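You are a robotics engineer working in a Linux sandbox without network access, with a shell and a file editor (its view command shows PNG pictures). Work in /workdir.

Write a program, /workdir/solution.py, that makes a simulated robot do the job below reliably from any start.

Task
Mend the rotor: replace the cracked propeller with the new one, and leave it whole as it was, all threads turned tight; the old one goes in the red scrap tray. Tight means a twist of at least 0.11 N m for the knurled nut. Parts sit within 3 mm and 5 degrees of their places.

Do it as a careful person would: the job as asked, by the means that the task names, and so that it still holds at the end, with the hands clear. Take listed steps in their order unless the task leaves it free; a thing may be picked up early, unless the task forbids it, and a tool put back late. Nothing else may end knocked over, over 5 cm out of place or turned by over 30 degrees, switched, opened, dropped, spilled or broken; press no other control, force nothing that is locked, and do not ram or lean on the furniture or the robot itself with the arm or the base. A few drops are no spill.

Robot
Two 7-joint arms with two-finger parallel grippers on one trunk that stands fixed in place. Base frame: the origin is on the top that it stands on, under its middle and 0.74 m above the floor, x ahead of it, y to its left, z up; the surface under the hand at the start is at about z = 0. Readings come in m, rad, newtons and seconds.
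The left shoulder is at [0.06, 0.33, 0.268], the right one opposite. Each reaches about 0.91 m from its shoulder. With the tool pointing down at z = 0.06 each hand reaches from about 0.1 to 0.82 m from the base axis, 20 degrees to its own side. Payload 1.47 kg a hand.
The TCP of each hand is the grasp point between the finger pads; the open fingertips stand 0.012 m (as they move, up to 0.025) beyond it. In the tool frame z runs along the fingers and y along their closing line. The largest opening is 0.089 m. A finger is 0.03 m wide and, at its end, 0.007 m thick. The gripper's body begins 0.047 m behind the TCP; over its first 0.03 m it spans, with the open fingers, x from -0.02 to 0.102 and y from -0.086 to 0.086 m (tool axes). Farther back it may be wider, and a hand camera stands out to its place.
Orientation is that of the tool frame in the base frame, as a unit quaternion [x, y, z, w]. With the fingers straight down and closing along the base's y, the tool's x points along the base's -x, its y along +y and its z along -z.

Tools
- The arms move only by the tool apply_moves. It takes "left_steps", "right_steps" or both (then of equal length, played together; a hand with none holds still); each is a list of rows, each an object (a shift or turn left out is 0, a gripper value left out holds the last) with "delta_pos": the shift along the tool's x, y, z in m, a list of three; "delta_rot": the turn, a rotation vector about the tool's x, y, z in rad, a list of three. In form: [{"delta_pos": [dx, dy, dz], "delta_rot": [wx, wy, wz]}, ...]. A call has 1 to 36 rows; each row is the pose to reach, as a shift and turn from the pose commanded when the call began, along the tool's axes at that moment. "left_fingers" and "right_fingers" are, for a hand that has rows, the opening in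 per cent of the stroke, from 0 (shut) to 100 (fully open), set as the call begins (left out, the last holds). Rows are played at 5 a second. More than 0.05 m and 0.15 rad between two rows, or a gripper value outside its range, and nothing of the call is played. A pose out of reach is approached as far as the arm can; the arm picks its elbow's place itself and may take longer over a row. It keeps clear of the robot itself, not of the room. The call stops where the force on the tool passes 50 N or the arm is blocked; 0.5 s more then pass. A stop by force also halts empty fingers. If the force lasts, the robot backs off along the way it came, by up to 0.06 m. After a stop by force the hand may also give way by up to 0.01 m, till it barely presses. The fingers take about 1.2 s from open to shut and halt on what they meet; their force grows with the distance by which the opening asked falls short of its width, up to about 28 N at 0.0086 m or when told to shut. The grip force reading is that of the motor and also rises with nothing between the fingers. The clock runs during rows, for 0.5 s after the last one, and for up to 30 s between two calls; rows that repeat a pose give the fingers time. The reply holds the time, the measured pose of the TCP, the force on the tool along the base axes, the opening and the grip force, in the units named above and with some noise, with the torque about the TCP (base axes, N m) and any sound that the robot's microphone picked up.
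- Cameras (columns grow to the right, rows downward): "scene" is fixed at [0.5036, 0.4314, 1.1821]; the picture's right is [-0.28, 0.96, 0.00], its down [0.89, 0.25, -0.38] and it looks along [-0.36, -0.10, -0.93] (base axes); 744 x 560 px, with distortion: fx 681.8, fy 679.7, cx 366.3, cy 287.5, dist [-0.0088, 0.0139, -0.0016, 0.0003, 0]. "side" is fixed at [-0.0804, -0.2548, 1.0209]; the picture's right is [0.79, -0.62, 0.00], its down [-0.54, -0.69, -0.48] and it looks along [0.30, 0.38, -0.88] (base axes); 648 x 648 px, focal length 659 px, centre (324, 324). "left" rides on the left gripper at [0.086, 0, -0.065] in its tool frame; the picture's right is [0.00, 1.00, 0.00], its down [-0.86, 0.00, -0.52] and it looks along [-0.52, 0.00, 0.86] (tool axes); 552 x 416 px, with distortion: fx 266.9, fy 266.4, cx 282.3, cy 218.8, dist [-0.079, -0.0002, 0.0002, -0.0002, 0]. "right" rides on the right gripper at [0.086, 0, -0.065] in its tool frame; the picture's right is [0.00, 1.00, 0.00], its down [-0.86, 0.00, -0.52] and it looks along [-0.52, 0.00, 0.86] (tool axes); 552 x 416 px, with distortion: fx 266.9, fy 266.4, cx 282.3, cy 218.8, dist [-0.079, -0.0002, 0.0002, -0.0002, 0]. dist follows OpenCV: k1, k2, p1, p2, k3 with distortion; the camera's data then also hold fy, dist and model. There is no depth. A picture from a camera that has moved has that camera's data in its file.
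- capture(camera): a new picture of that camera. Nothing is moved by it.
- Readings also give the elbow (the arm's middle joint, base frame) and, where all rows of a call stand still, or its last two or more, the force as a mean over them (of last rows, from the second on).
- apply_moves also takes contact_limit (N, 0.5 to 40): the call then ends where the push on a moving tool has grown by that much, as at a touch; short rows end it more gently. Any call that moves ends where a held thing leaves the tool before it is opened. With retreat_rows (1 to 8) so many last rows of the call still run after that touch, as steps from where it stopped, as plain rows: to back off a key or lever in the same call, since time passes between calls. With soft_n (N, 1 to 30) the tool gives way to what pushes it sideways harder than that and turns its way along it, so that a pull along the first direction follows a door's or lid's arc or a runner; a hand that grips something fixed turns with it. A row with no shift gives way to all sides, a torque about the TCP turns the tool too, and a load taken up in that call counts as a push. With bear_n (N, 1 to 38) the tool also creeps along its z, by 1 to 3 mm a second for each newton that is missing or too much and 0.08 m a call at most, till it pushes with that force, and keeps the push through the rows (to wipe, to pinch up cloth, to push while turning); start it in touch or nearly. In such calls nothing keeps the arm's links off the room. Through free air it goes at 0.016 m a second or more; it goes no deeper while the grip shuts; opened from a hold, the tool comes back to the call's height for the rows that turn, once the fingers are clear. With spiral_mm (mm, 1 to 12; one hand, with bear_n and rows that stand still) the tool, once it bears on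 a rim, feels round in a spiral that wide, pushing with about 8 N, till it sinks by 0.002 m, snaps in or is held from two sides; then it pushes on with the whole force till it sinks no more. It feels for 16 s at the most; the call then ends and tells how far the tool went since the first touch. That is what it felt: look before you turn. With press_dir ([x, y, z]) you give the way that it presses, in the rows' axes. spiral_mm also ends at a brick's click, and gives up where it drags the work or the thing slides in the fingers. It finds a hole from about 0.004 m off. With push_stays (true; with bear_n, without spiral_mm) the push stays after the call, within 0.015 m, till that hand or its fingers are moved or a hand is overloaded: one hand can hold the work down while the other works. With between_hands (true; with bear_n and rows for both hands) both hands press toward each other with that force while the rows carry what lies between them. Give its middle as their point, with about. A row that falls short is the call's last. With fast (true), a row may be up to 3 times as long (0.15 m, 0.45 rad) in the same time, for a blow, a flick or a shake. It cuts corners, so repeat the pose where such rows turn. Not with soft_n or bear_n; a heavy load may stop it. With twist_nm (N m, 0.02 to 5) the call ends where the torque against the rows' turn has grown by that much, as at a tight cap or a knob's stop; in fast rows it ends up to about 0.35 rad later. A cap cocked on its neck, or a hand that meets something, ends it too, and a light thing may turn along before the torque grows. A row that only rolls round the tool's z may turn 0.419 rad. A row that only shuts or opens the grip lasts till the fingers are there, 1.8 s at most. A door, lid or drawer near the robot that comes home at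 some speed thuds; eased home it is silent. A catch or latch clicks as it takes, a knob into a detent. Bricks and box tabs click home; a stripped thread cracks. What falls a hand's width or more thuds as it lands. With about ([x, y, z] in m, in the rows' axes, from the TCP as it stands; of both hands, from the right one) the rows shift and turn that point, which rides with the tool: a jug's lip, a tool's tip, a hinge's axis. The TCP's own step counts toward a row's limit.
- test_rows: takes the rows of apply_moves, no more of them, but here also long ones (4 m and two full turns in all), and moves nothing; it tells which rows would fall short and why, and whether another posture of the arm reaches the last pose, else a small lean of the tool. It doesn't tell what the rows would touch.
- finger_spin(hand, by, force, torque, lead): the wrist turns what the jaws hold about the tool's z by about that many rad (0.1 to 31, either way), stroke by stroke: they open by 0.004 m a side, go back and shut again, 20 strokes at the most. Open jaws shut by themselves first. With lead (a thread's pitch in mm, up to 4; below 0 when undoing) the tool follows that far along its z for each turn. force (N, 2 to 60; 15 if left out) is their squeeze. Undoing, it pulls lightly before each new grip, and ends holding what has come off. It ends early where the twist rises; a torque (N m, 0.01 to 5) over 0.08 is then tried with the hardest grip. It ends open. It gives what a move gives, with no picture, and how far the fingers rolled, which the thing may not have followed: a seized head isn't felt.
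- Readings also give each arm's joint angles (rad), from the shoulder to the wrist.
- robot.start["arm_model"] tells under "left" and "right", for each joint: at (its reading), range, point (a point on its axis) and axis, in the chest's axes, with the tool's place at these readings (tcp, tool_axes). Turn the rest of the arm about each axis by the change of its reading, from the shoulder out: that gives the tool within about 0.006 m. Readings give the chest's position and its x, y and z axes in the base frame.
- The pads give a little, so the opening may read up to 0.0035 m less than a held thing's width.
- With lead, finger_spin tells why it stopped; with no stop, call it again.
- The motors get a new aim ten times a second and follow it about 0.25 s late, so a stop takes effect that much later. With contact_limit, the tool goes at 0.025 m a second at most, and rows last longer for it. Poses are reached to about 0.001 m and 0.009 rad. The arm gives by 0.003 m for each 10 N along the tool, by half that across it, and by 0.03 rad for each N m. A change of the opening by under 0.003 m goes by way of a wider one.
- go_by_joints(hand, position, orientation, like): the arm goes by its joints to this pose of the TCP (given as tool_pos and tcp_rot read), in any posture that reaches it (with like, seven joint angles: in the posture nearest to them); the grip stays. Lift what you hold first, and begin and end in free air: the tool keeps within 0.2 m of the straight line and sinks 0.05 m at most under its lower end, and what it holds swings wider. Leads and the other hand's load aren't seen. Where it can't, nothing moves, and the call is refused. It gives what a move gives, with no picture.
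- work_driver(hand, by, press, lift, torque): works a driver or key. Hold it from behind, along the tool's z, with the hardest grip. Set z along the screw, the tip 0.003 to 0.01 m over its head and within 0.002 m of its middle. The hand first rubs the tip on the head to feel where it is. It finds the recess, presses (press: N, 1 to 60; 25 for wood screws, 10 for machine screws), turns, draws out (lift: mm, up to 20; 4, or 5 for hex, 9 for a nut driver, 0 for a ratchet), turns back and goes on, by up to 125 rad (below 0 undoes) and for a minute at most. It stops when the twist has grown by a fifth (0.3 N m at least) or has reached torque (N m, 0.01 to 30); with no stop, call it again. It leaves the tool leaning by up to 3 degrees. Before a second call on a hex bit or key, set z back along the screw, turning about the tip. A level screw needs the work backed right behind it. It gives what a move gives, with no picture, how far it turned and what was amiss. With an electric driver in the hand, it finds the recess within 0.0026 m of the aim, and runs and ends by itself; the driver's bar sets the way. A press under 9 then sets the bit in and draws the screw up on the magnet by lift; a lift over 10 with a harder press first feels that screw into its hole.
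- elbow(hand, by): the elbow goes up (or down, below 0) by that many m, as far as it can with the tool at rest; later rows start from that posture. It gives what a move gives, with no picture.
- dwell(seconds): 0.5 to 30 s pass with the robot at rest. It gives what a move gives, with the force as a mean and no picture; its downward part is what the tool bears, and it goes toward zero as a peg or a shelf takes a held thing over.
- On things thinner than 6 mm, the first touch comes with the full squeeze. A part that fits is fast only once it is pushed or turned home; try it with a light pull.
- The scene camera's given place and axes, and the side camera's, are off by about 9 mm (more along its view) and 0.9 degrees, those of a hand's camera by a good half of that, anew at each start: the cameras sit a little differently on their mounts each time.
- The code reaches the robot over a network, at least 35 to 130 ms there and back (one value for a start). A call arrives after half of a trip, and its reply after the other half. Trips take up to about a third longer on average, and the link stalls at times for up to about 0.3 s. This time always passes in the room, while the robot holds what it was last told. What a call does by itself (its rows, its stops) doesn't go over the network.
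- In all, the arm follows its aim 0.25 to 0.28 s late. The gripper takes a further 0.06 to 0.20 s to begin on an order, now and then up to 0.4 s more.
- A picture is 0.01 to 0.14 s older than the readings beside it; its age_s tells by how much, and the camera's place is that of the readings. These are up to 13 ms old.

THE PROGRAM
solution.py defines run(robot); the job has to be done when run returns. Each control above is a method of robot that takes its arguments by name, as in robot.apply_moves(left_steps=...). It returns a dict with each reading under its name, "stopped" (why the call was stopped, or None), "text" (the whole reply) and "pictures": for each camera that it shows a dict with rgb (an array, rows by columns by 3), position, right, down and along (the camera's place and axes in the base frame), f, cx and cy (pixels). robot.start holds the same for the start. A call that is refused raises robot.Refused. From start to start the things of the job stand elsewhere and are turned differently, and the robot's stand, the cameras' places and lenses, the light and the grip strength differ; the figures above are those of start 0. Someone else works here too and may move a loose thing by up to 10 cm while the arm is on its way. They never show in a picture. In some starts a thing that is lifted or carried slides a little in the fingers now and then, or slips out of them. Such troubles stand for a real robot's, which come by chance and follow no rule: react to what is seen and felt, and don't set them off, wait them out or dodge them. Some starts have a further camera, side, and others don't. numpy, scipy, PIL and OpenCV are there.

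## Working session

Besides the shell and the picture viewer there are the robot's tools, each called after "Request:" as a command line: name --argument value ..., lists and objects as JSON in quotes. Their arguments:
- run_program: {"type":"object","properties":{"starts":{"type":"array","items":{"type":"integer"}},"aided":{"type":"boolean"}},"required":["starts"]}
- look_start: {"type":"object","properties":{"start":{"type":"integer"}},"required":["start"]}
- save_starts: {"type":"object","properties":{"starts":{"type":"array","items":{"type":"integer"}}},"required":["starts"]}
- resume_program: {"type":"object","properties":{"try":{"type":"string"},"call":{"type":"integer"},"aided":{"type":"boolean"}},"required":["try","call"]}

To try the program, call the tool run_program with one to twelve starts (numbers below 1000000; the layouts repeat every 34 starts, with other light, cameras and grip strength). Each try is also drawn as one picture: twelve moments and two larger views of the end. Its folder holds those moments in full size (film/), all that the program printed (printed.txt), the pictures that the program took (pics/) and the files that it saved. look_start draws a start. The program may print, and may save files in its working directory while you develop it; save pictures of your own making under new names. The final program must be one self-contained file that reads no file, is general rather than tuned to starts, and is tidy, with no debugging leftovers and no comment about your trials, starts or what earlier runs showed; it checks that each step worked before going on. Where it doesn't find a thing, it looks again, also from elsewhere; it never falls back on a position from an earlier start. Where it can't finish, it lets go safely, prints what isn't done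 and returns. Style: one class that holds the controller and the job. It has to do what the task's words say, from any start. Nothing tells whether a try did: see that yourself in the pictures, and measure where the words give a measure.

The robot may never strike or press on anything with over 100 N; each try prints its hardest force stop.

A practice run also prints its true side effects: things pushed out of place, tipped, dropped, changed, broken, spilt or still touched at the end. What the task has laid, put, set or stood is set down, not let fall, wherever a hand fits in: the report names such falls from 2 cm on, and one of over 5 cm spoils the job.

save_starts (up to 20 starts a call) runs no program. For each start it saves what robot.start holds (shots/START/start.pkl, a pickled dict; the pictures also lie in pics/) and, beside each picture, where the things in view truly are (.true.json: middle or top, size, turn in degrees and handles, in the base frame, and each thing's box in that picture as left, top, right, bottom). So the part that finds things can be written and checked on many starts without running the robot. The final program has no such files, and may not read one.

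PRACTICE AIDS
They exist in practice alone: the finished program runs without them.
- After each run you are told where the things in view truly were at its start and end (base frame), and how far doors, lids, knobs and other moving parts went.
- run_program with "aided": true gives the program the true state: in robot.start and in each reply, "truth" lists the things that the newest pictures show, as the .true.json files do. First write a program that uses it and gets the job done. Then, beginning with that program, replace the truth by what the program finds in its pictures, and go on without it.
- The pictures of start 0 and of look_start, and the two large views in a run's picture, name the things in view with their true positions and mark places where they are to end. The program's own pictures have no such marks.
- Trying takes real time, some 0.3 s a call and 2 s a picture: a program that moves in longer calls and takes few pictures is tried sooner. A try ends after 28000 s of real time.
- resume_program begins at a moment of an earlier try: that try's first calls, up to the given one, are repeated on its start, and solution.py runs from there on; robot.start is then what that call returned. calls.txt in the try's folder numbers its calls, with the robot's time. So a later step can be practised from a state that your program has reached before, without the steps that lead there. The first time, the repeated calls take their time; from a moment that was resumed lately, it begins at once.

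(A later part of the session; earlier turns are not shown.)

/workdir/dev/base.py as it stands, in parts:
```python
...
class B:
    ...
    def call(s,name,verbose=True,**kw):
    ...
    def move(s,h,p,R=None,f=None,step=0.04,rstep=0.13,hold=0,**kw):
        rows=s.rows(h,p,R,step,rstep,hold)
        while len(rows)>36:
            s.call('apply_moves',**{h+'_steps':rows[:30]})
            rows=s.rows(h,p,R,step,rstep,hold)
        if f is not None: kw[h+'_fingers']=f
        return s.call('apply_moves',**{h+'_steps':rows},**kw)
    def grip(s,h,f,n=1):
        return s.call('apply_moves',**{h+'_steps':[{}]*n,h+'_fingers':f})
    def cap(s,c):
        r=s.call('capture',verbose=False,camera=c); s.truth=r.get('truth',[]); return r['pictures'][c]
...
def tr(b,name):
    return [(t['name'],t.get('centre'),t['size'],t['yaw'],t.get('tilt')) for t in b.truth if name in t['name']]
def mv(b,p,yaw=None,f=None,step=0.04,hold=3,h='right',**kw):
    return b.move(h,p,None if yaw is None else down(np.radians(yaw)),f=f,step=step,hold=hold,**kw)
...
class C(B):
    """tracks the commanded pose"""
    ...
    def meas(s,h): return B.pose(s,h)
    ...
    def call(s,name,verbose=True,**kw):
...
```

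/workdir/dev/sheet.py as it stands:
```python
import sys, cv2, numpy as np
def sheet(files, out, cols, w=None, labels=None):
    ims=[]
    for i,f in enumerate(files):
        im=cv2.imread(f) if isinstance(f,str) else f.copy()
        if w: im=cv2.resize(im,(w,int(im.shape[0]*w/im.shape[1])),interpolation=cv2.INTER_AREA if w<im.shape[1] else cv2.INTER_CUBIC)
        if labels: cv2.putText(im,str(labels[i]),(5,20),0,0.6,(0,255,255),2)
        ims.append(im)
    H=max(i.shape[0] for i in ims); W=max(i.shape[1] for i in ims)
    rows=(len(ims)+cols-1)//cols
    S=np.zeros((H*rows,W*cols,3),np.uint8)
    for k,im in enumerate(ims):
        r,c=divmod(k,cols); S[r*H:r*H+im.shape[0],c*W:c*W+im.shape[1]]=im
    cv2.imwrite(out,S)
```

```bash
cd /workdir; ls; ls dev runs; cat dev/base.py
```

```text
dev
pics
runs
shots
solution.py
start0
dev:
base.py
e1.py
e10.py
e11.py
e12.py
e13.py
e14.py
e2.py
e3.py
e4.py
e5.py
e6.py
e7.py
e8.py
e9.py
last.sh
sheet.py

runs:
003_start0
004_start0
005_start0
006_start0
007_start1
008_start1
009_start1
010_start1
011_start1
012_start1
013_start10
013_start15
013_start19
013_start29
014_start1
015_start1
016_start1
017_start1
018_start1
019_start15
019_start7
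020_start7
import numpy as np, time, cv2, pickle
from scipy.spatial.transform import Rotation as Rot
np.set_printoptions(precision=4,suppress=True,linewidth=200)
def down(yaw,tilt=0.0):
    return Rot.from_euler('z',yaw).as_matrix()@np.diag([-1.,1,-1])@Rot.from_euler('y',tilt).as_matrix()
class B:
    def __init__(s,robot):
        s.r=robot; s.last=robot.start
    def pose(s,h):
        return np.array(s.last[h+'_tool_pos']),Rot.from_quat(s.last[h+'_tcp_rot']).as_matrix()
    def yaw(s,h):
        R=s.pose(h)[1]; return np.degrees(np.arctan2(-R[1,0],-R[0,0]))
    def rows(s,h,p,R,step=0.04,rstep=0.13,hold=0):
        p0,R0=s.pose(h)
        if R is None: R=R0
        d=R0.T@(np.array(p)-p0); w=Rot.from_matrix(R0.T@R).as_rotvec()
        n=int(max(1,np.ceil(np.linalg.norm(d)/step),np.ceil(np.linalg.norm(w)/rstep)))
        rows=[{'delta_pos':(d*k/n).tolist(),'delta_rot':(w*k/n).tolist()} for k in range(1,n+1)]
        return rows+[rows[-1]]*hold
    def call(s,name,verbose=True,**kw):
        t=time.time()
        r=getattr(s.r,name)(**kw)
        if 'left_tool_pos' in r: s.last=r
        h=kw.get('hand') or ('left' if 'left_steps' in kw else 'right')
        if verbose:
            ex=[l[:110] if l.startswith('stopped in row') else l for l in r['text'].split('\n') if not l.startswith(('left_','right_','chest','t:','left joints','right joints'))]
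            print(name,{k:v for k,v in kw.items() if not k.endswith('steps')},'t',r.get('t'),[r.get(h+k) for k in('_tool_pos','_wrist_force','_moment','_opening','_gripper_force')],'yaw %.1f'%s.yaw(h),ex,'%.1fs'%(time.time()-t))
        return r
    def move(s,h,p,R=None,f=None,step=0.04,rstep=0.13,hold=0,**kw):
        rows=s.rows(h,p,R,step,rstep,hold)
        while len(rows)>36:
            s.call('apply_moves',**{h+'_steps':rows[:30]})
            rows=s.rows(h,p,R,step,rstep,hold)
        if f is not None: kw[h+'_fingers']=f
        return s.call('apply_moves',**{h+'_steps':rows},**kw)
    def grip(s,h,f,n=1):
        return s.call('apply_moves',**{h+'_steps':[{}]*n,h+'_fingers':f})
    def cap(s,c):
        r=s.call('capture',verbose=False,camera=c); s.truth=r.get('truth',[]); return r['pictures'][c]
class Arm:
    def __init__(s,start,h):
        m=start['arm_model'][h]
        C=np.array(start['chest axes']).T; c=np.array(start['chest position'])
        s.at=np.array(m['at']); s.range=np.array(m['range'])
        s.pt=np.array(m['point'])@C.T+c; s.ax=np.array(m['axis'])@C.T
        s.ax/=np.linalg.norm(s.ax,axis=1)[:,None]
        s.tcp=C@np.array(m['tcp'])+c; s.R=C@np.array(m['tool_axes']).T
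    def fk(s,q):
        R=np.eye(3); t=np.zeros(3); P=[];A=[]
        for i in range(7):
            p=R@s.pt[i]+t; a=R@s.ax[i]; P.append(p);A.append(a)
            Q=Rot.from_rotvec(a*(q[i]-s.at[i])).as_matrix()
            R=Q@R; t=Q@(t-p)+p
        return R@s.tcp+t,R@s.R,np.array(P),np.array(A)
    def ik(s,p,R,q0,fixed=(),it=200):
        q=np.array(q0,float); free=[i for i in range(7) if i not in fixed]
        for _ in range(it):
            t,Q,P,A=s.fk(q)
            e=np.r_[p-t,0.3*Rot.from_matrix(R@Q.T).as_rotvec()]
            if np.linalg.norm(e)<1e-5: break
            J=np.vstack([np.cross(A,t-P).T,0.3*A.T])[:,free]
            d=J.T@np.linalg.solve(J@J.T+1e-4*np.eye(6),e)
            q[free]+=d*min(1,0.3/np.abs(d).max())
            q=np.clip(q,s.range[:,0],s.range[:,1])
        return q,np.linalg.norm(e)
def quat(R): return Rot.from_matrix(R).as_quat().tolist()
def park(b):
    L=Arm(b.r.start,'left'); q=np.array([0.5,-0.6,-1.6,1.5,0,1.3,0.]); p,R,P,A=L.fk(q)
    b.call('go_by_joints',verbose=False,hand='left',position=p.tolist(),orientation=quat(R),like=q.tolist())
def tr(b,name):
    return [(t['name'],t.get('centre'),t['size'],t['yaw'],t.get('tilt')) for t in b.truth if name in t['name']]
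def mv(b,p,yaw=None,f=None,step=0.04,hold=3,h='right',**kw):
    return b.move(h,p,None if yaw is None else down(np.radians(yaw)),f=f,step=step,hold=hold,**kw)
def roll(b,deg,f=None,pre=0,dz=0.0,post=0,h='right',**kw):
    n=int(np.ceil(abs(np.radians(deg))/0.41))
    rows=[{}]*pre+[{'delta_rot':[0,0,-np.radians(deg)*k/n],'delta_pos':[0,0,-dz*k/n]} for k in range(1,n+1)]
    rows+=[rows[-1]]*post
    if f is not None: kw[h+'_fingers']=f
    return b.call('apply_moves',**{h+'_steps':rows},**kw)
def pull_free(b,h='right'):
    r=b.call('apply_moves',right_steps=[{'delta_pos':[0,0,-0.0015*k]} for k in range(1,5)],contact_limit=5)
    return r['stopped'] is None
def unscrew(b,xy,first_test,y0=-240,span=140):
    for i in range(25):
        b.call('apply_moves',verbose=False,right_steps=[{}]*4+[{'delta_rot':[0,0,-np.radians(span)*k/6]} for k in range(1,7)],right_fingers=0)
        if i>=first_test:
            if pull_free(b): return
        p,R=b.pose('right'); d=R.T@(np.array([*xy,0.1015])-p)
        b.call('apply_moves',verbose=False,right_steps=[{}]*3+[{'delta_pos':(d*k/6).tolist(),'delta_rot':[0,0,np.radians(span)*k/6]} for k in range(1,7)],right_fingers=34)
def setdown(b,xy,yaw,z,f):
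    p=b.pose('right')[0]
    mv(b,[p[0],p[1],0.14],hold=0)
    mv(b,[*xy,0.14],yaw,hold=0)
    mv(b,[*xy,z+0.01],yaw)
    mv(b,[*xy,z-0.01],yaw,step=0.002,hold=0,contact_limit=3)
    b.cap('right')
    b.grip('right',f)
    mv(b,[*xy,z+0.04],yaw)
    b.cap('right')
    mv(b,[*xy,0.14],yaw,hold=0)
class C(B):
    """tracks the commanded pose"""
    def __init__(s,robot):
        B.__init__(s,robot); s.cmd={h:B.pose(s,h) for h in('left','right')}
    def meas(s,h): return B.pose(s,h)
    def pose(s,h): return s.cmd[h]
    def yaw(s,h):
        R=s.meas(h)[1]; return np.degrees(np.arctan2(-R[1,0],-R[0,0]))
    def call(s,name,verbose=True,**kw):
        r=B.call(s,name,verbose,**kw)
        for h in('left','right'):
            if name=='apply_moves' and h+'_steps' in kw:
                if r['stopped'] or 'bear_n' in kw or 'soft_n' in kw or 'out of reach' in r['text']: s.cmd[h]=s.meas(h)
                else:
                    p,R=s.cmd[h]; w=kw[h+'_steps'][-1]
                    s.cmd[h]=(p+R@np.array(w.get('delta_pos',[0,0,0])),R@Rot.from_rotvec(w.get('delta_rot',[0,0,0])).as_matrix())
            elif name in('finger_spin','go_by_joints') and kw['hand']==h: s.cmd[h]=s.meas(h)
        return r
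```

View /workdir/start0/pics/000_scene.png

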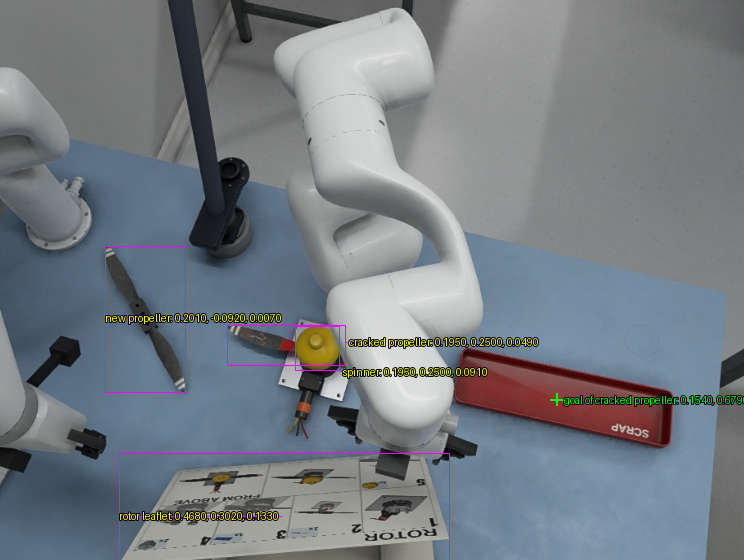

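```bash
cd /workdir; cat dev/e10.py dev/e11.py dev/e12.py; cat dev/last.sh; tail -30 runs/016_start1/calls.txt; cat shots/1/pics/000_scene.true.json; ls pics runs/015_start1 runs/015_start1/pics
```

```text
def run(robot):
    b=B(robot); h='right'
    mv(b,[0.245,0.322,0.12],-240,f=34)
    mv(b,[0.245,0.322,0.1012],-240,step=0.004)
    mv(b,[0.245,0.322,0.1012],-240)
    b.grip(h,0)
    for i in range(4):
        roll(b,5,post=3)
    b.cap(h); print(tr(b,'nut'))
    roll(b,-20,f=34,pre=3)
    for i in range(22):
        r=roll(b,140,f=0,pre=4,post=0)
        if i in(0,5) or i>=14: b.cap(h); print(i,tr(b,'nut'))
        if i>=14:
            r=b.call('apply_moves',right_steps=[{'delta_pos':[0,0,-0.0015]}]*4)
            if r['right_wrist_force'][2]>-2: break
            b.call('apply_moves',right_steps=[{'delta_pos':[0,0,0.0015]}]*2)
        roll(b,-140,f=34,pre=3)
    p,R=b.pose(h)
    b.move(h,p+[0,0,0.02],step=0.004,contact_limit=6)
    b.cap(h); print(tr(b,'nut'))
def run(robot):
    b=B(robot); h='right'
    roll(b,-140,f=34,pre=3)
    mv(b,[0.245,0.322,0.1015],-240)
    unscrew(b,(0.245,0.322),0)
    b.cap(h); print(tr(b,'nut'))
    setdown(b,(0.3,0.08),-180,0.031,40); print(tr(b,'nut'))
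    mv(b,[0.245,0.278,0.14],-240,f=34)
    mv(b,[0.245,0.278,0.1015],-240,step=0.008)
    mv(b,[0.245,0.278,0.1015],-240)
    unscrew(b,(0.245,0.278),15)
    b.cap(h); print(tr(b,'nut'))
    setdown(b,(0.3,0.03),-180,0.031,40); print(tr(b,'nut'))
    mv(b,[0.245,0.3,0.14],-180,f=90)
    mv(b,[0.245,0.3,0.10],-180)
    b.cap(h)
    mv(b,[0.245,0.3,0.0765],-180,step=0.005)
    b.grip(h,0)
    b.cap(h)
    mv(b,[0.245,0.3,0.11],-180,step=0.002,contact_limit=6)
    b.cap(h); print(tr(b,'plate'))
    setdown(b,(0.38,0.08),-180,0.021,90); print(tr(b,'plate'))
    mv(b,[0.245,0.3,0.14],-90,f=50)
    mv(b,[0.245,0.3,0.10],-90)
    b.cap(h)
    mv(b,[0.245,0.3,0.069],-90,step=0.005)
    b.grip(h,0)
    b.cap(h)
    mv(b,[0.245,0.3,0.11],-90,step=0.002,contact_limit=6)
    b.cap(h); print(tr(b,'cracked'))
def run(robot):
    b=C(robot); h='right'
    mv(b,[0.245,0.3,0.15],-90,hold=0)
    mv(b,[0.42,-0.2,0.15],-90,hold=0)
    mv(b,[0.46,-0.2,0.04],-90)
    mv(b,[0.46,-0.2,0.0],-90,step=0.002,hold=0,contact_limit=3)
    b.grip(h,50)
    mv(b,[0.46,-0.2,0.15],-90)
    rng=np.random.default_rng(0)
    def err(): return np.round((b.meas(h)[0]-b.cmd[h][0])*1000,1)
    for i in range(10):
        d=rng.normal(size=3); d*= (0.05 if i<4 else 0.005 if i<7 else 0.001)/np.linalg.norm(d)
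        p=np.array([0.245,0.3,0.17]) if i==0 else b.cmd[h][0]+d
        rows=b.rows(h,p,down(-np.pi))
        b.call('apply_moves',verbose=False,right_steps=rows); e=[err()]
        for k in range(3):
            b.call('apply_moves',verbose=False,right_steps=[{}]); e.append(err())
        print('ERR',i,*e)
    mv(b,[0.245,0.3,0.12],-180,f=100)
    mv(b,[0.245,0.3,0.09],-180)
    b.cap(h)
    b.move(h,[0.235,0.3,0.10],down(-np.pi,-0.35),hold=2)
    b.cap(h)
    mv(b,[0.245,0.3,0.10],-120)
    b.cap(h)
    mv(b,[0.245,0.3,0.12],-180,f=0)
    for y in(0.322,0.278):
        mv(b,[0.245,y,0.105],-180)
        mv(b,[0.245,y,0.08],-180,step=0.002,hold=0,contact_limit=3)
        mv(b,[0.245,y,0.105],-180,hold=0)
    mv(b,[0.245,0.3,0.15],-180,f=50)
    mv(b,[0.172,-0.106,0.15],-67,hold=0)
    mv(b,[0.172,-0.106,0.06],-67)
    b.cap(h); print(tr(b,'new'))
#!/bin/bash
# last.sh [glob] [cols] [w]
cd /workdir; d=$(ls -d runs/* | tail -1); echo $d
cd dev; python3 -c "
from sheet import *
import glob,os
fs=[f for f in sorted(glob.glob('../$d/pics/${1:-*}.png')) if '/000_' not in f]
if fs: sheet(fs,'/tmp/a.png',${2:-3},${3:-552},[os.path.basename(f)[:-4] for f in fs])"
214 426.6 s apply_moves
215 427.4 s apply_moves
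216 428.2 s apply_moves
217 429.0 s apply_moves
218 429.8 s apply_moves
219 430.6 s apply_moves
220 431.4 s apply_moves
221 432.2 s apply_moves
222 433.0 s apply_moves
223 433.8 s apply_moves
224 434.6 s apply_moves
225 435.4 s apply_moves
226 437.0 s apply_moves
227 438.5 s apply_moves
228 438.6 s capture
229 440.2 s apply_moves
230 440.3 s capture
231 443.3 s apply_moves
232 443.4 s capture
233 446.4 s apply_moves
234 447.8 s apply_moves
235 450.0 s apply_moves
236 451.0 s apply_moves
237 452.6 s apply_moves
238 454.8 s apply_moves
239 455.6 s apply_moves
240 457.2 s apply_moves
241 461.9 s apply_moves
242 463.7 s apply_moves
243 463.8 s capture
{"time_s": 0.0, "things": [{"name": "new propeller", "centre": [0.172, -0.106, 0.007], "size": [0.34, 0.034, 0.013], "yaw": -67.0, "tilt": 0, "foot_top_z": [0.0, 0.013], "box": [47, 276, 229, 315]}, {"name": "clamp plate", "centre": [0.245, 0.3, 0.059], "size": [0.064, 0.024, 0.008], "yaw": -90.0, "tilt": 0, "foot_top_z": [0.055, 0.063]}, {"name": "spinner", "centre": [0.245, 0.3, 0.091], "size": [0.074, 0.074, 0.055], "yaw": -90.0, "tilt": 0, "foot_top_z": [0.064, 0.119], "box": [319, 358, 362, 401]}, {"name": "cracked propeller", "centre": [0.245, 0.3, 0.049], "size": [0.34, 0.034, 0.013], "yaw": -90.0, "tilt": 0, "foot_top_z": [0.042, 0.055], "box": [248, 356, 435, 404]}, {"name": "red scrap tray", "top": [0.173, 0.689, 0.004], "size": [0.362, 0.092], "yaw": -71.0}, {"name": "rotor leaflet", "centre": [0.496, 0.386, 0.133], "size": [0.42, 0.193, 0.265], "yaw": -80.0, "tilt": 0, "foot_top_z": [0.0, 0.265], "box": [211, 469, 499, 574]}]}pics:

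runs/015_start1:
calls.txt
film
film.png
pics
printed.txt
solution.py

runs/015_start1/pics:
103_right.json
103_right.png
109_right.json
109_right.png
115_right.json
115_right.png
118_right.json
118_right.png
184_right.json
184_right.png
189_right.json
189_right.png
192_right.json
192_right.png
196_right.json
196_right.png
200_right.json
200_right.png
202_right.json
202_right.png
207_right.json
207_right.png
210_right.json
210_right.png
215_right.json
215_right.png
218_right.json
218_right.png
220_right.json
220_right.png
```

View /workdir/shots/1/pics/000_side.png

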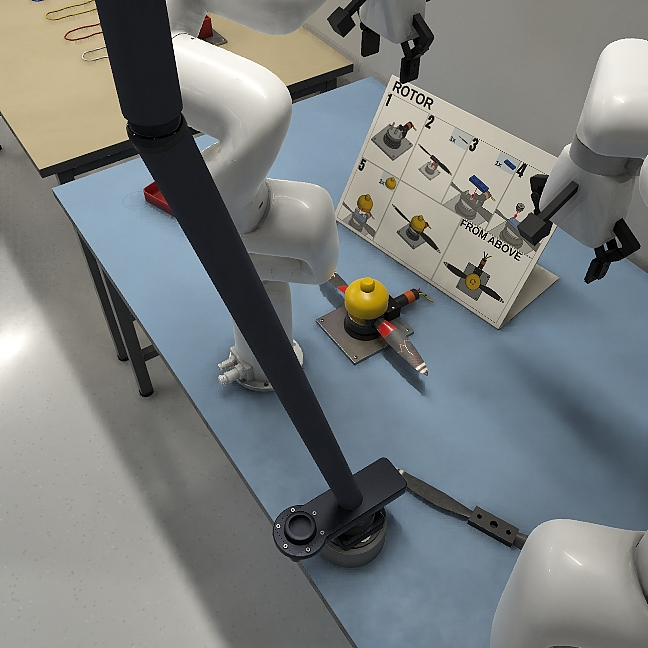

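```bash
cd /workdir; cat > dev/e15.py <<'EOF'
def settle(b,p,yaw,h='right',n=3,tol=0.0004):
    p=np.array(p,float)
    for i in range(n):
        e=p-b.meas(h)[0]
        if np.linalg.norm(e[:2])<tol and abs(e[2])<0.001: break
        b.move(h,b.cmd[h][0]+e,hold=1)
def run(robot):
    b=C(robot); h='right'
    mv(b,[0.172,-0.106,0.04],-67,f=50)
    settle(b,[0.172,-0.106,0.04],-67)
    b.move(h,b.cmd[h][0]+[0,0,-0.013],step=0.004,hold=2,contact_limit=5)
    b.grip(h,0)
    b.cap(h); print(tr(b,'new'))
    b.move(h,b.cmd[h][0]+[0,0,0.04],step=0.01,hold=2)
    b.cap(h); print(tr(b,'new'))
    mv(b,[0.28,0.05,0.09],-90,hold=0)
    mv(b,[0.28,0.05,0.13],-90,hold=0)
    mv(b,[0.245,0.3,0.13],-90)
    mv(b,[0.245,0.3,0.11],-90)
    settle(b,[0.245,0.3,0.11],-90)
    b.cap(h); print(tr(b,'new'))
    b.move(h,b.cmd[h][0]+[0,0,-0.046],step=0.002,contact_limit=4)
    b.cap(h); print(tr(b,'new'))
EOF
cat dev/base.py dev/e15.py > solution.py
```

```text
(no output)
```

Request:
resume_program --try "runs/016_start1" --call 243 --aided true

```text
start 1: the program ran to its end; ended at 485 s after 19 calls; force stops 0; side effects: rotor new is still touched; picture: runs/021_start1/film.png
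truly, at the start (base frame, m): new propeller middle [0.172, -0.106, 0.007], turned -67.0 degrees; clamp plate middle [0.245, 0.3, 0.059], turned -90.0 degrees; spinner middle [0.245, 0.3, 0.091], turned -90.0 degrees; cracked propeller middle [0.245, 0.3, 0.049], turned -90.0 degrees; red scrap tray top [0.173, 0.689, 0.004], turned -71.0 degrees; rotor leaflet middle [0.496, 0.386, 0.133], turned -80.0 degrees
truly, at the end (base frame, m): new propeller middle [0.246, 0.303, 0.077], turned -89.0 degrees; clamp plate middle [0.38, 0.08, 0.004], turned -90.0 degrees; knurled nut middle [0.301, 0.078, 0.01], turned -83.0 degrees; knurled nut middle [0.3, 0.03, 0.01], turned -45.0 degrees; spinner middle [0.363, -0.05, 0.028], turned -90.0 degrees; cracked propeller middle [0.463, -0.201, 0.007], turned -90.0 degrees; red scrap tray top [0.173, 0.689, 0.004], turned -71.0 degrees; rotor leaflet middle [0.496, 0.386, 0.133], turned -80.0 degrees; scrap tray middle [0.173, 0.689, 0.015], turned -71.0 degrees
67], [-0.3, -0.6, -0.3], [-0.02, -0.03, 0.02], 0.0444, 0.0] yaw -67.2 ['hardest press of base, trunk or arm so far: 56 N', 'stops so far: 1'] 1.2s
apply_moves {'right_fingers': 0} t 471.4 [[0.1729, -0.1068, 0.0267], [-0.2, 0.5, -0.7], [-0.01, -0.02, 0.02], 0.0259, 27.4] yaw -67.2 ['hardest press of base, trunk or arm so far: 56 N', 'stops so far: 1'] 1.2s
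[('new propeller', [0.172, -0.106, 0.007], [0.34, 0.034, 0.013], -67.0, 0)]
apply_moves {} t 473.3 [[0.1722, -0.1055, 0.0661], [-0.2, -0.5, -0.8], [0.0, -0.02, -0.01], 0.0259, 27.8] yaw -67.2 ['hardest press of base, trunk or arm so far: 56 N', 'stops so far: 1'] 2.3s
[('new propeller', [0.172, -0.105, 0.046], [0.34, 0.034, 0.013], -67.0, 0)]
apply_moves {} t 475.0 [[0.2817, 0.0519, 0.0867], [-0.1, 0.0, -1.0], [0.0, 0.02, 0.08], 0.0259, 28.2] yaw -89.8 ['hardest press of base, trunk or arm so far: 56 N', 'stops so far: 1'] 2.1s
apply_moves {} t 475.8 [[0.2791, 0.0509, 0.1276], [0.8, 0.7, 0.1], [-0.01, 0.02, 0.0], 0.0259, 27.8] yaw -89.6 ['hardest press of base, trunk or arm so far: 56 N', 'stops so far: 1'] 1.1s
apply_moves {} t 478.4 [[0.2436, 0.2968, 0.1288], [0.4, 1.0, -1.5], [-0.01, 0.0, 0.01], 0.0259, 27.7] yaw -89.7 ['hardest press of base, trunk or arm so far: 56 N', 'stops so far: 1'] 3.4s
apply_moves {} t 479.8 [[0.2429, 0.2974, 0.1099], [0.1, 0.1, -0.8], [-0.01, 0.01, 0.01], 0.0259, 27.7] yaw -89.7 ['hardest press of base, trunk or arm so far: 56 N', 'stops so far: 1'] 1.5s
apply_moves {} t 480.8 [[0.246, 0.3007, 0.1093], [-0.6, -0.3, -0.8], [-0.02, -0.02, 0.02], 0.0259, 27.8] yaw -89.7 ['hardest press of base, trunk or arm so far: 56 N', 'stops so far: 1'] 1.1s
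apply_moves {} t 481.8 [[0.246, 0.3007, 0.1103], [-0.3, -0.2, -0.3], [-0.03, 0.04, 0.01], 0.0259, 27.9] yaw -89.7 ['hardest press of base, trunk or arm so far: 56 N', 'stops so far: 1'] 1.0s
apply_moves {} t 482.8 [[0.2449, 0.3004, 0.11], [-0.1, 1.0, 0.2], [0.01, 0.03, -0.01], 0.0259, 28.1] yaw -89.7 ['hardest press of base, trunk or arm so far: 56 N', 'stops so far: 1'] 1.5s
[('new propeller', [0.245, 0.301, 0.09], [0.34, 0.034, 0.013], -89.0, 0)]
apply_moves {'contact_limit': 4} t 485.3 [[0.2459, 0.3022, 0.0969], [0.7, 0.0, -1.0], [0.03, 0.0, -0.01], 0.0259, 28.3] yaw -89.8 ['hardest press of base, trunk or arm so far: 56 N', 'stops so far: 1', 'stopped in row 9 (right hand): the force on the tool changed by as much as was asked; the commanded pose now l'] 2.7s
[('new propeller', [0.246, 0.303, 0.077], [0.34, 0.034, 0.013], -89.0, 0)]
```

```bash
cd /workdir; cat runs/021_start1/printed.txt | cut -c1-260; tail -3 runs/021_start1/calls.txt; bash dev/last.sh '*' 2 700
```

```text
apply_moves {'right_fingers': 50} t 465.2 [[0.1725, -0.1062, 0.0398], [-0.5, -1.0, 0.4], [0.02, -0.01, -0.01], 0.0444, 0.0] yaw -67.2 ['hardest press of base, trunk or arm so far: 56 N', 'stops so far: 1'] 0.8s
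apply_moves {} t 466.2 [[0.1724, -0.1056, 0.0399], [0.0, -0.2, 0.0], [0.01, 0.0, 0.0], 0.0444, 0.0] yaw -67.2 ['hardest press of base, trunk or arm so far: 56 N', 'stops so far: 1'] 0.6s
apply_moves {} t 467.2 [[0.1724, -0.1056, 0.0399], [0.2, 0.1, 0.1], [-0.02, -0.01, 0.01], 0.0444, 0.1] yaw -67.2 ['hardest press of base, trunk or arm so far: 56 N', 'stops so far: 1'] 0.7s
apply_moves {} t 468.2 [[0.1727, -0.1063, 0.0396], [0.5, 0.9, -0.6], [0.0, 0.02, -0.02], 0.0444, 0.0] yaw -67.2 ['hardest press of base, trunk or arm so far: 56 N', 'stops so far: 1'] 0.6s
apply_moves {'contact_limit': 5} t 470.0 [[0.1729, -0.1068, 0.0267], [-0.3, -0.6, -0.3], [-0.02, -0.03, 0.02], 0.0444, 0.0] yaw -67.2 ['hardest press of base, trunk or arm so far: 56 N', 'stops so far: 1'] 1.2s
apply_moves {'right_fingers': 0} t 471.4 [[0.1729, -0.1068, 0.0267], [-0.2, 0.5, -0.7], [-0.01, -0.02, 0.02], 0.0259, 27.4] yaw -67.2 ['hardest press of base, trunk or arm so far: 56 N', 'stops so far: 1'] 1.2s
[('new propeller', [0.172, -0.106, 0.007], [0.34, 0.034, 0.013], -67.0, 0)]
apply_moves {} t 473.3 [[0.1722, -0.1055, 0.0661], [-0.2, -0.5, -0.8], [0.0, -0.02, -0.01], 0.0259, 27.8] yaw -67.2 ['hardest press of base, trunk or arm so far: 56 N', 'stops so far: 1'] 2.3s
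[('new propeller', [0.172, -0.105, 0.046], [0.34, 0.034, 0.013], -67.0, 0)]
apply_moves {} t 475.0 [[0.2817, 0.0519, 0.0867], [-0.1, 0.0, -1.0], [0.0, 0.02, 0.08], 0.0259, 28.2] yaw -89.8 ['hardest press of base, trunk or arm so far: 56 N', 'stops so far: 1'] 2.1s
apply_moves {} t 475.8 [[0.2791, 0.0509, 0.1276], [0.8, 0.7, 0.1], [-0.01, 0.02, 0.0], 0.0259, 27.8] yaw -89.6 ['hardest press of base, trunk or arm so far: 56 N', 'stops so far: 1'] 1.1s
apply_moves {} t 478.4 [[0.2436, 0.2968, 0.1288], [0.4, 1.0, -1.5], [-0.01, 0.0, 0.01], 0.0259, 27.7] yaw -89.7 ['hardest press of base, trunk or arm so far: 56 N', 'stops so far: 1'] 3.4s
apply_moves {} t 479.8 [[0.2429, 0.2974, 0.1099], [0.1, 0.1, -0.8], [-0.01, 0.01, 0.01], 0.0259, 27.7] yaw -89.7 ['hardest press of base, trunk or arm so far: 56 N', 'stops so far: 1'] 1.5s
apply_moves {} t 480.8 [[0.246, 0.3007, 0.1093], [-0.6, -0.3, -0.8], [-0.02, -0.02, 0.02], 0.0259, 27.8] yaw -89.7 ['hardest press of base, trunk or arm so far: 56 N', 'stops so far: 1'] 1.1s
apply_moves {} t 481.8 [[0.246, 0.3007, 0.1103], [-0.3, -0.2, -0.3], [-0.03, 0.04, 0.01], 0.0259, 27.9] yaw -89.7 ['hardest press of base, trunk or arm so far: 56 N', 'stops so far: 1'] 1.0s
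apply_moves {} t 482.8 [[0.2449, 0.3004, 0.11], [-0.1, 1.0, 0.2], [0.01, 0.03, -0.01], 0.0259, 28.1] yaw -89.7 ['hardest press of base, trunk or arm so far: 56 N', 'stops so far: 1'] 1.5s
[('new propeller', [0.245, 0.301, 0.09], [0.34, 0.034, 0.013], -89.0, 0)]
apply_moves {'contact_limit': 4} t 485.3 [[0.2459, 0.3022, 0.0969], [0.7, 0.0, -1.0], [0.03, 0.0, -0.01], 0.0259, 28.3] yaw -89.8 ['hardest press of base, trunk or arm so far: 56 N', 'stops so far: 1', 'stopped in row 9 (right hand): the force on the tool chan
[('new propeller', [0.246, 0.303, 0.077], [0.34, 0.034, 0.013], -89.0, 0)]
260 482.9 s capture
261 485.3 s apply_moves
262 485.3 s capture
runs/021_start1
```

View /tmp/a.png

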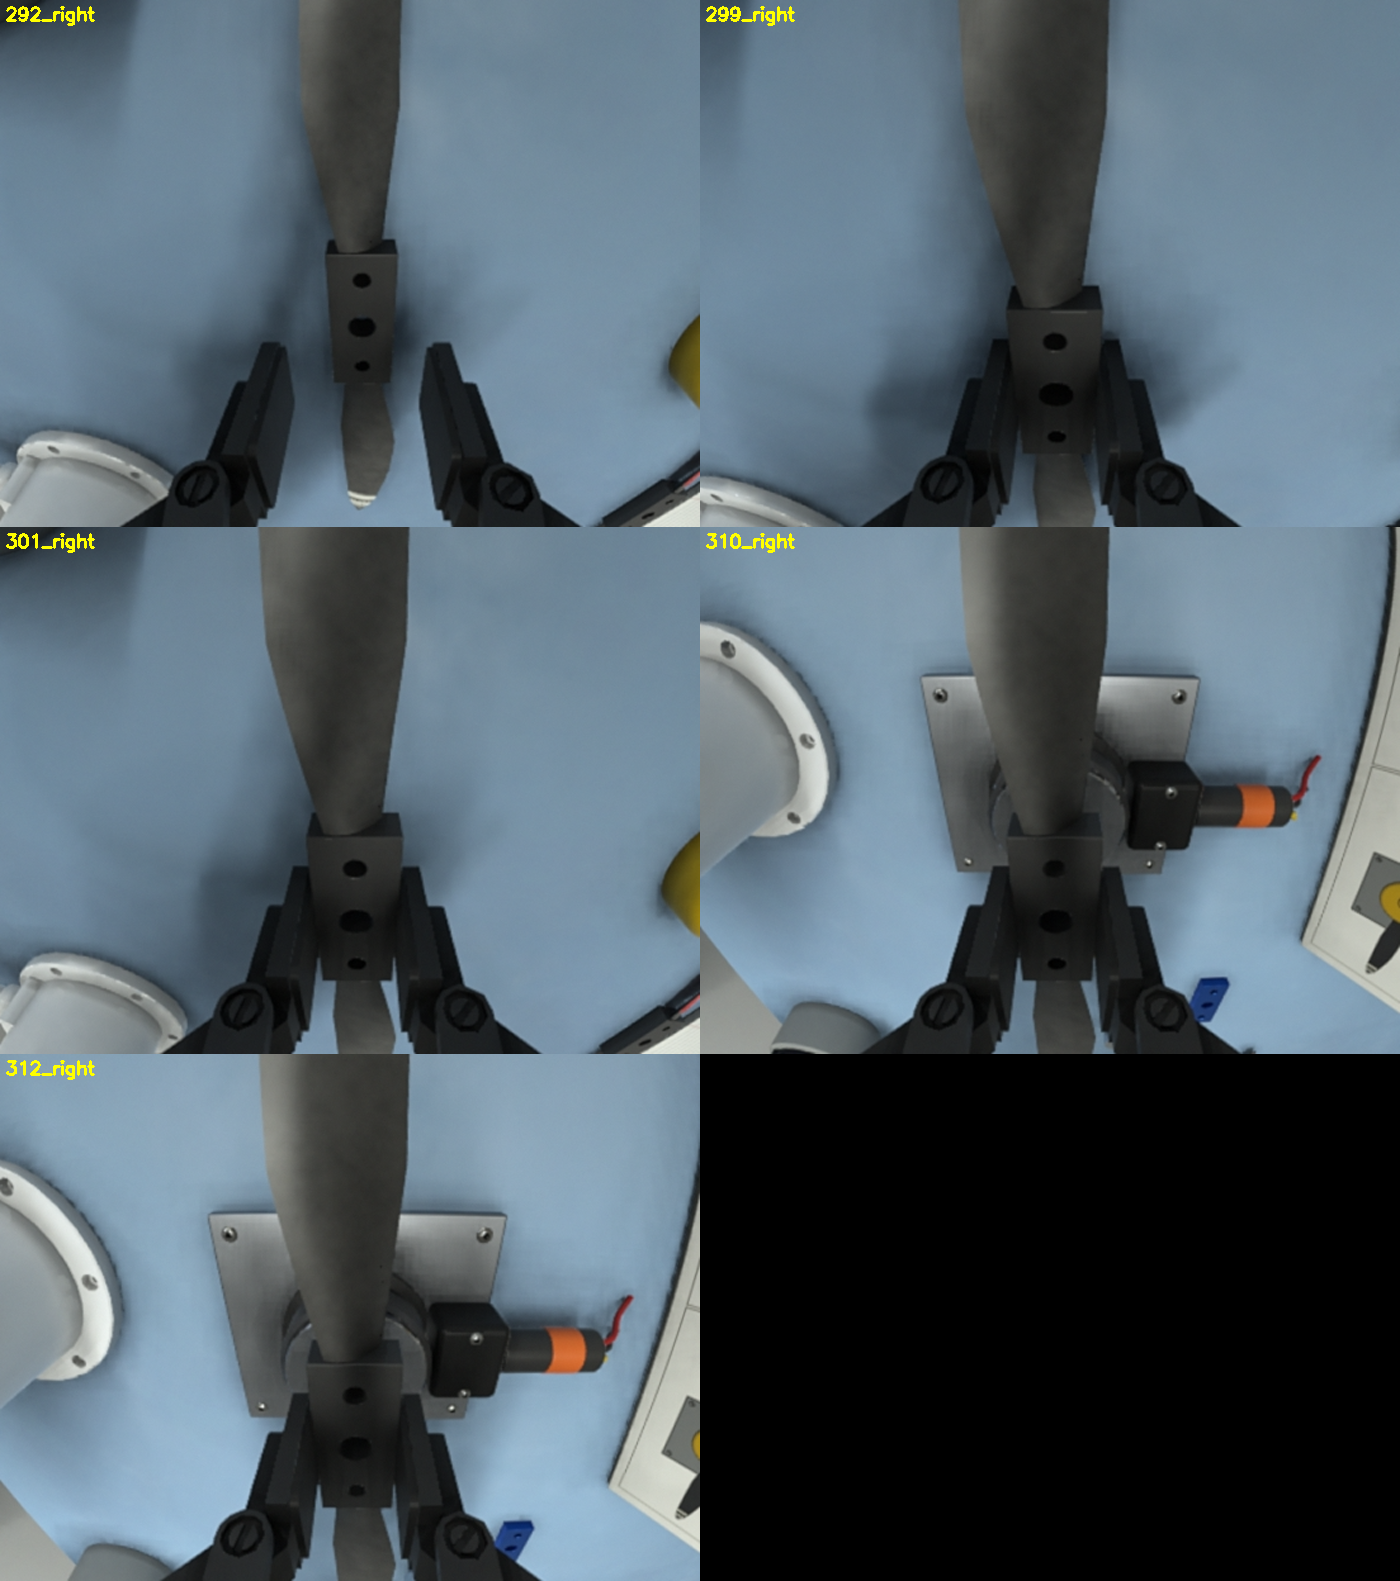

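```bash
cd /workdir; cat >> dev/base.py <<'EOF'
def settle(b,p,h='right',n=3,tol=0.0004,gain=1.0):
    p=np.array(p,float)
    for i in range(n):
        e=p-b.meas(h)[0]
        if np.linalg.norm(e[:2])<tol and abs(e[2])<0.001: break
        b.move(h,b.cmd[h][0]+gain*e,hold=1)
EOF
sed -i 's/l\[:110\] if l.startswith(.stopped in row.) else l for l in r\[.text.\].split(.\\n.) if not l.startswith((/l[:100] if l.startswith("stopped in row") else l for l in r["text"].split("\\n") if not l.startswith(("hardest","stops so",/' dev/base.py
cat > dev/e16.py <<'EOF'
def run(robot):
    b=C(robot) if 'right_tool_pos' in robot.start else None
    h='right'
    r=b.call('apply_moves',right_steps=[{}]*5,bear_n=10,spiral_mm=4)
    print(r['text'])
    b.cap(h); print(tr(b,'new'))
EOF
cat dev/base.py dev/e16.py > solution.py; grep -n "hardest" dev/base.py | cut -c1-200
```

```text
26:            ex=[l[:100] if l.startswith("stopped in row") else l for l in r["text"].split("\n") if not l.startswith(("hardest","stops so",'left_','right_','chest','t:','left joints','right joints')
```

Request:
resume_program --try "runs/021_start1" --call 261 --aided true

```text
start 1: the program ran to its end; ended at 493 s after 2 calls; force stops 0; side effects: rotor new is still touched; picture: runs/022_start1/film.png
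truly, at the start (base frame, m): new propeller middle [0.172, -0.106, 0.007], turned -67.0 degrees; clamp plate middle [0.245, 0.3, 0.059], turned -90.0 degrees; spinner middle [0.245, 0.3, 0.091], turned -90.0 degrees; cracked propeller middle [0.245, 0.3, 0.049], turned -90.0 degrees; red scrap tray top [0.173, 0.689, 0.004], turned -71.0 degrees; rotor leaflet middle [0.496, 0.386, 0.133], turned -80.0 degrees
truly, at the end (base frame, m): new propeller middle [0.245, 0.3, 0.049], turned -90.0 degrees; clamp plate middle [0.38, 0.08, 0.004], turned -90.0 degrees; knurled nut middle [0.301, 0.078, 0.01], turned -83.0 degrees; knurled nut middle [0.3, 0.03, 0.01], turned -45.0 degrees; spinner middle [0.363, -0.05, 0.028], turned -90.0 degrees; cracked propeller middle [0.463, -0.201, 0.007], turned -90.0 degrees; red scrap tray top [0.173, 0.689, 0.004], turned -71.0 degrees; rotor leaflet middle [0.496, 0.386, 0.133], turned -80.0 degrees; scrap tray middle [0.173, 0.689, 0.015], turned -71.0 degrees
apply_moves {'bear_n': 10, 'spiral_mm': 4} t 492.9 [[0.2445, 0.2999, 0.0686], [0.6, 0.0, 0.9], [-0.06, -0.03, 0.02], 0.0261, 27.6] yaw -90.4 ['the right tool went since the first touch: [-0.001, -0.0031, -0.0283]', 'stopped in row 5 (right hand): it sank and bears again, or is held from two sides; the commanded pos'] 8.8s
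t: 492.9
left_tool_pos: [0.216, 0.8634, 0.4135]
left_tcp_rot: [0.777, 0.536, 0.284, 0.169]
left_wrist_force: [-0.2, 0.1, -0.6]
left_mean force: [0.06, 0.06, -0.12]
left_moment: [0.0, -0.01, 0.0]
left_opening: 0.089
left_gripper_force: 0.1
left_joint angles: [0.497, -0.604, -1.597, 1.503, -0.002, 1.299, 0.002]
left_elbow: [-0.0622, 0.4561, 0.5083]
right_tool_pos: [0.2445, 0.2999, 0.0686]
right_tcp_rot: [0.71, 0.705, 0.003, -0.002]
right_wrist_force: [0.6, 0.0, 0.9]
right_mean force: [0.47, -0.52, 5.8]
right_moment: [-0.06, -0.03, 0.02]
right_opening: 0.0261
right_gripper_force: 27.6
right_joint angles: [1.019, 0.848, 0.391, 1.319, -0.337, 1.033, -0.101]
right_elbow: [0.1755, -0.1049, 0.4273]
right joints allow a turn about the tool's z of: [3.491, -3.142]
the right tool went since the first touch: [-0.001, -0.0031, -0.0283]
chest position: [-0.0001, -0.0, 0.268]
chest axes: [[1.0, 0.0, 0.0], [0.0, 1.0, 0.0], [0.0, 0.0, 1.0]]
hardest press of base, trunk or arm so far: 56 N
stops so far: 1
stopped in row 5 (right hand): it sank and bears again, or is held from two sides; the commanded pose is now the measured one
[('new propeller', [0.245, 0.3, 0.049], [0.34, 0.034, 0.013], -90.0, 0)]
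```

```bash
cd /workdir; cat > dev/e17.py <<'EOF'
def run(robot):
    b=C(robot); h='right'
    b.grip(h,45)
    mv(b,[0.245,0.3,0.10],-90)
    b.cap(h); print(tr(b,'new'))
    mv(b,[0.245,0.3,0.14],-90,hold=0)
    mv(b,[0.38,0.08,0.14],-180,f=90,hold=0)
    mv(b,[0.38,0.08,0.05],-180); b.cap(h)
    mv(b,[0.38,0.08,0.022],-180,step=0.005)
    settle(b,[0.38,0.08,0.022])
    b.grip(h,0); b.cap(h)
    mv(b,[0.38,0.08,0.14],-180,hold=0)
    mv(b,[0.245,0.3,0.14],-180,hold=0)
    mv(b,[0.245,0.3,0.102],-180)
    settle(b,[0.245,0.3,0.102])
    b.cap(h); print(tr(b,'plate'))
    b.move(h,b.cmd[h][0]+[0,0,-0.03],step=0.002,contact_limit=3)
    b.cap(h); print(tr(b,'plate'))
    b.call('apply_moves',right_steps=[{}]*5,bear_n=10,spiral_mm=4)
    b.cap(h); print(tr(b,'plate'))
    b.grip(h,90)
    mv(b,[0.245,0.3,0.14],-180,hold=0)
    b.cap(h); print(tr(b,'plate'))
    mv(b,[0.301,0.078,0.14],-180,f=45,hold=0)
    mv(b,[0.301,0.078,0.05],-180); b.cap(h)
    mv(b,[0.301,0.078,0.033],-180,step=0.005)
    settle(b,[0.301,0.078,0.033])
    b.grip(h,0); b.cap(h)
    mv(b,[0.301,0.078,0.14],-180,hold=0)
    mv(b,[0.245,0.322,0.14],-180,hold=0)
    mv(b,[0.245,0.322,0.114],-180)
    settle(b,[0.245,0.322,0.114])
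    b.cap(h); print(tr(b,'nut'))
    b.move(h,b.cmd[h][0]+[0,0,-0.02],step=0.002,contact_limit=3)
    b.cap(h); print(tr(b,'nut'))
EOF
cat dev/base.py dev/e17.py > solution.py; tail -2 runs/022_start1/calls.txt
```

```text
262 492.9 s apply_moves
263 493.0 s capture
```

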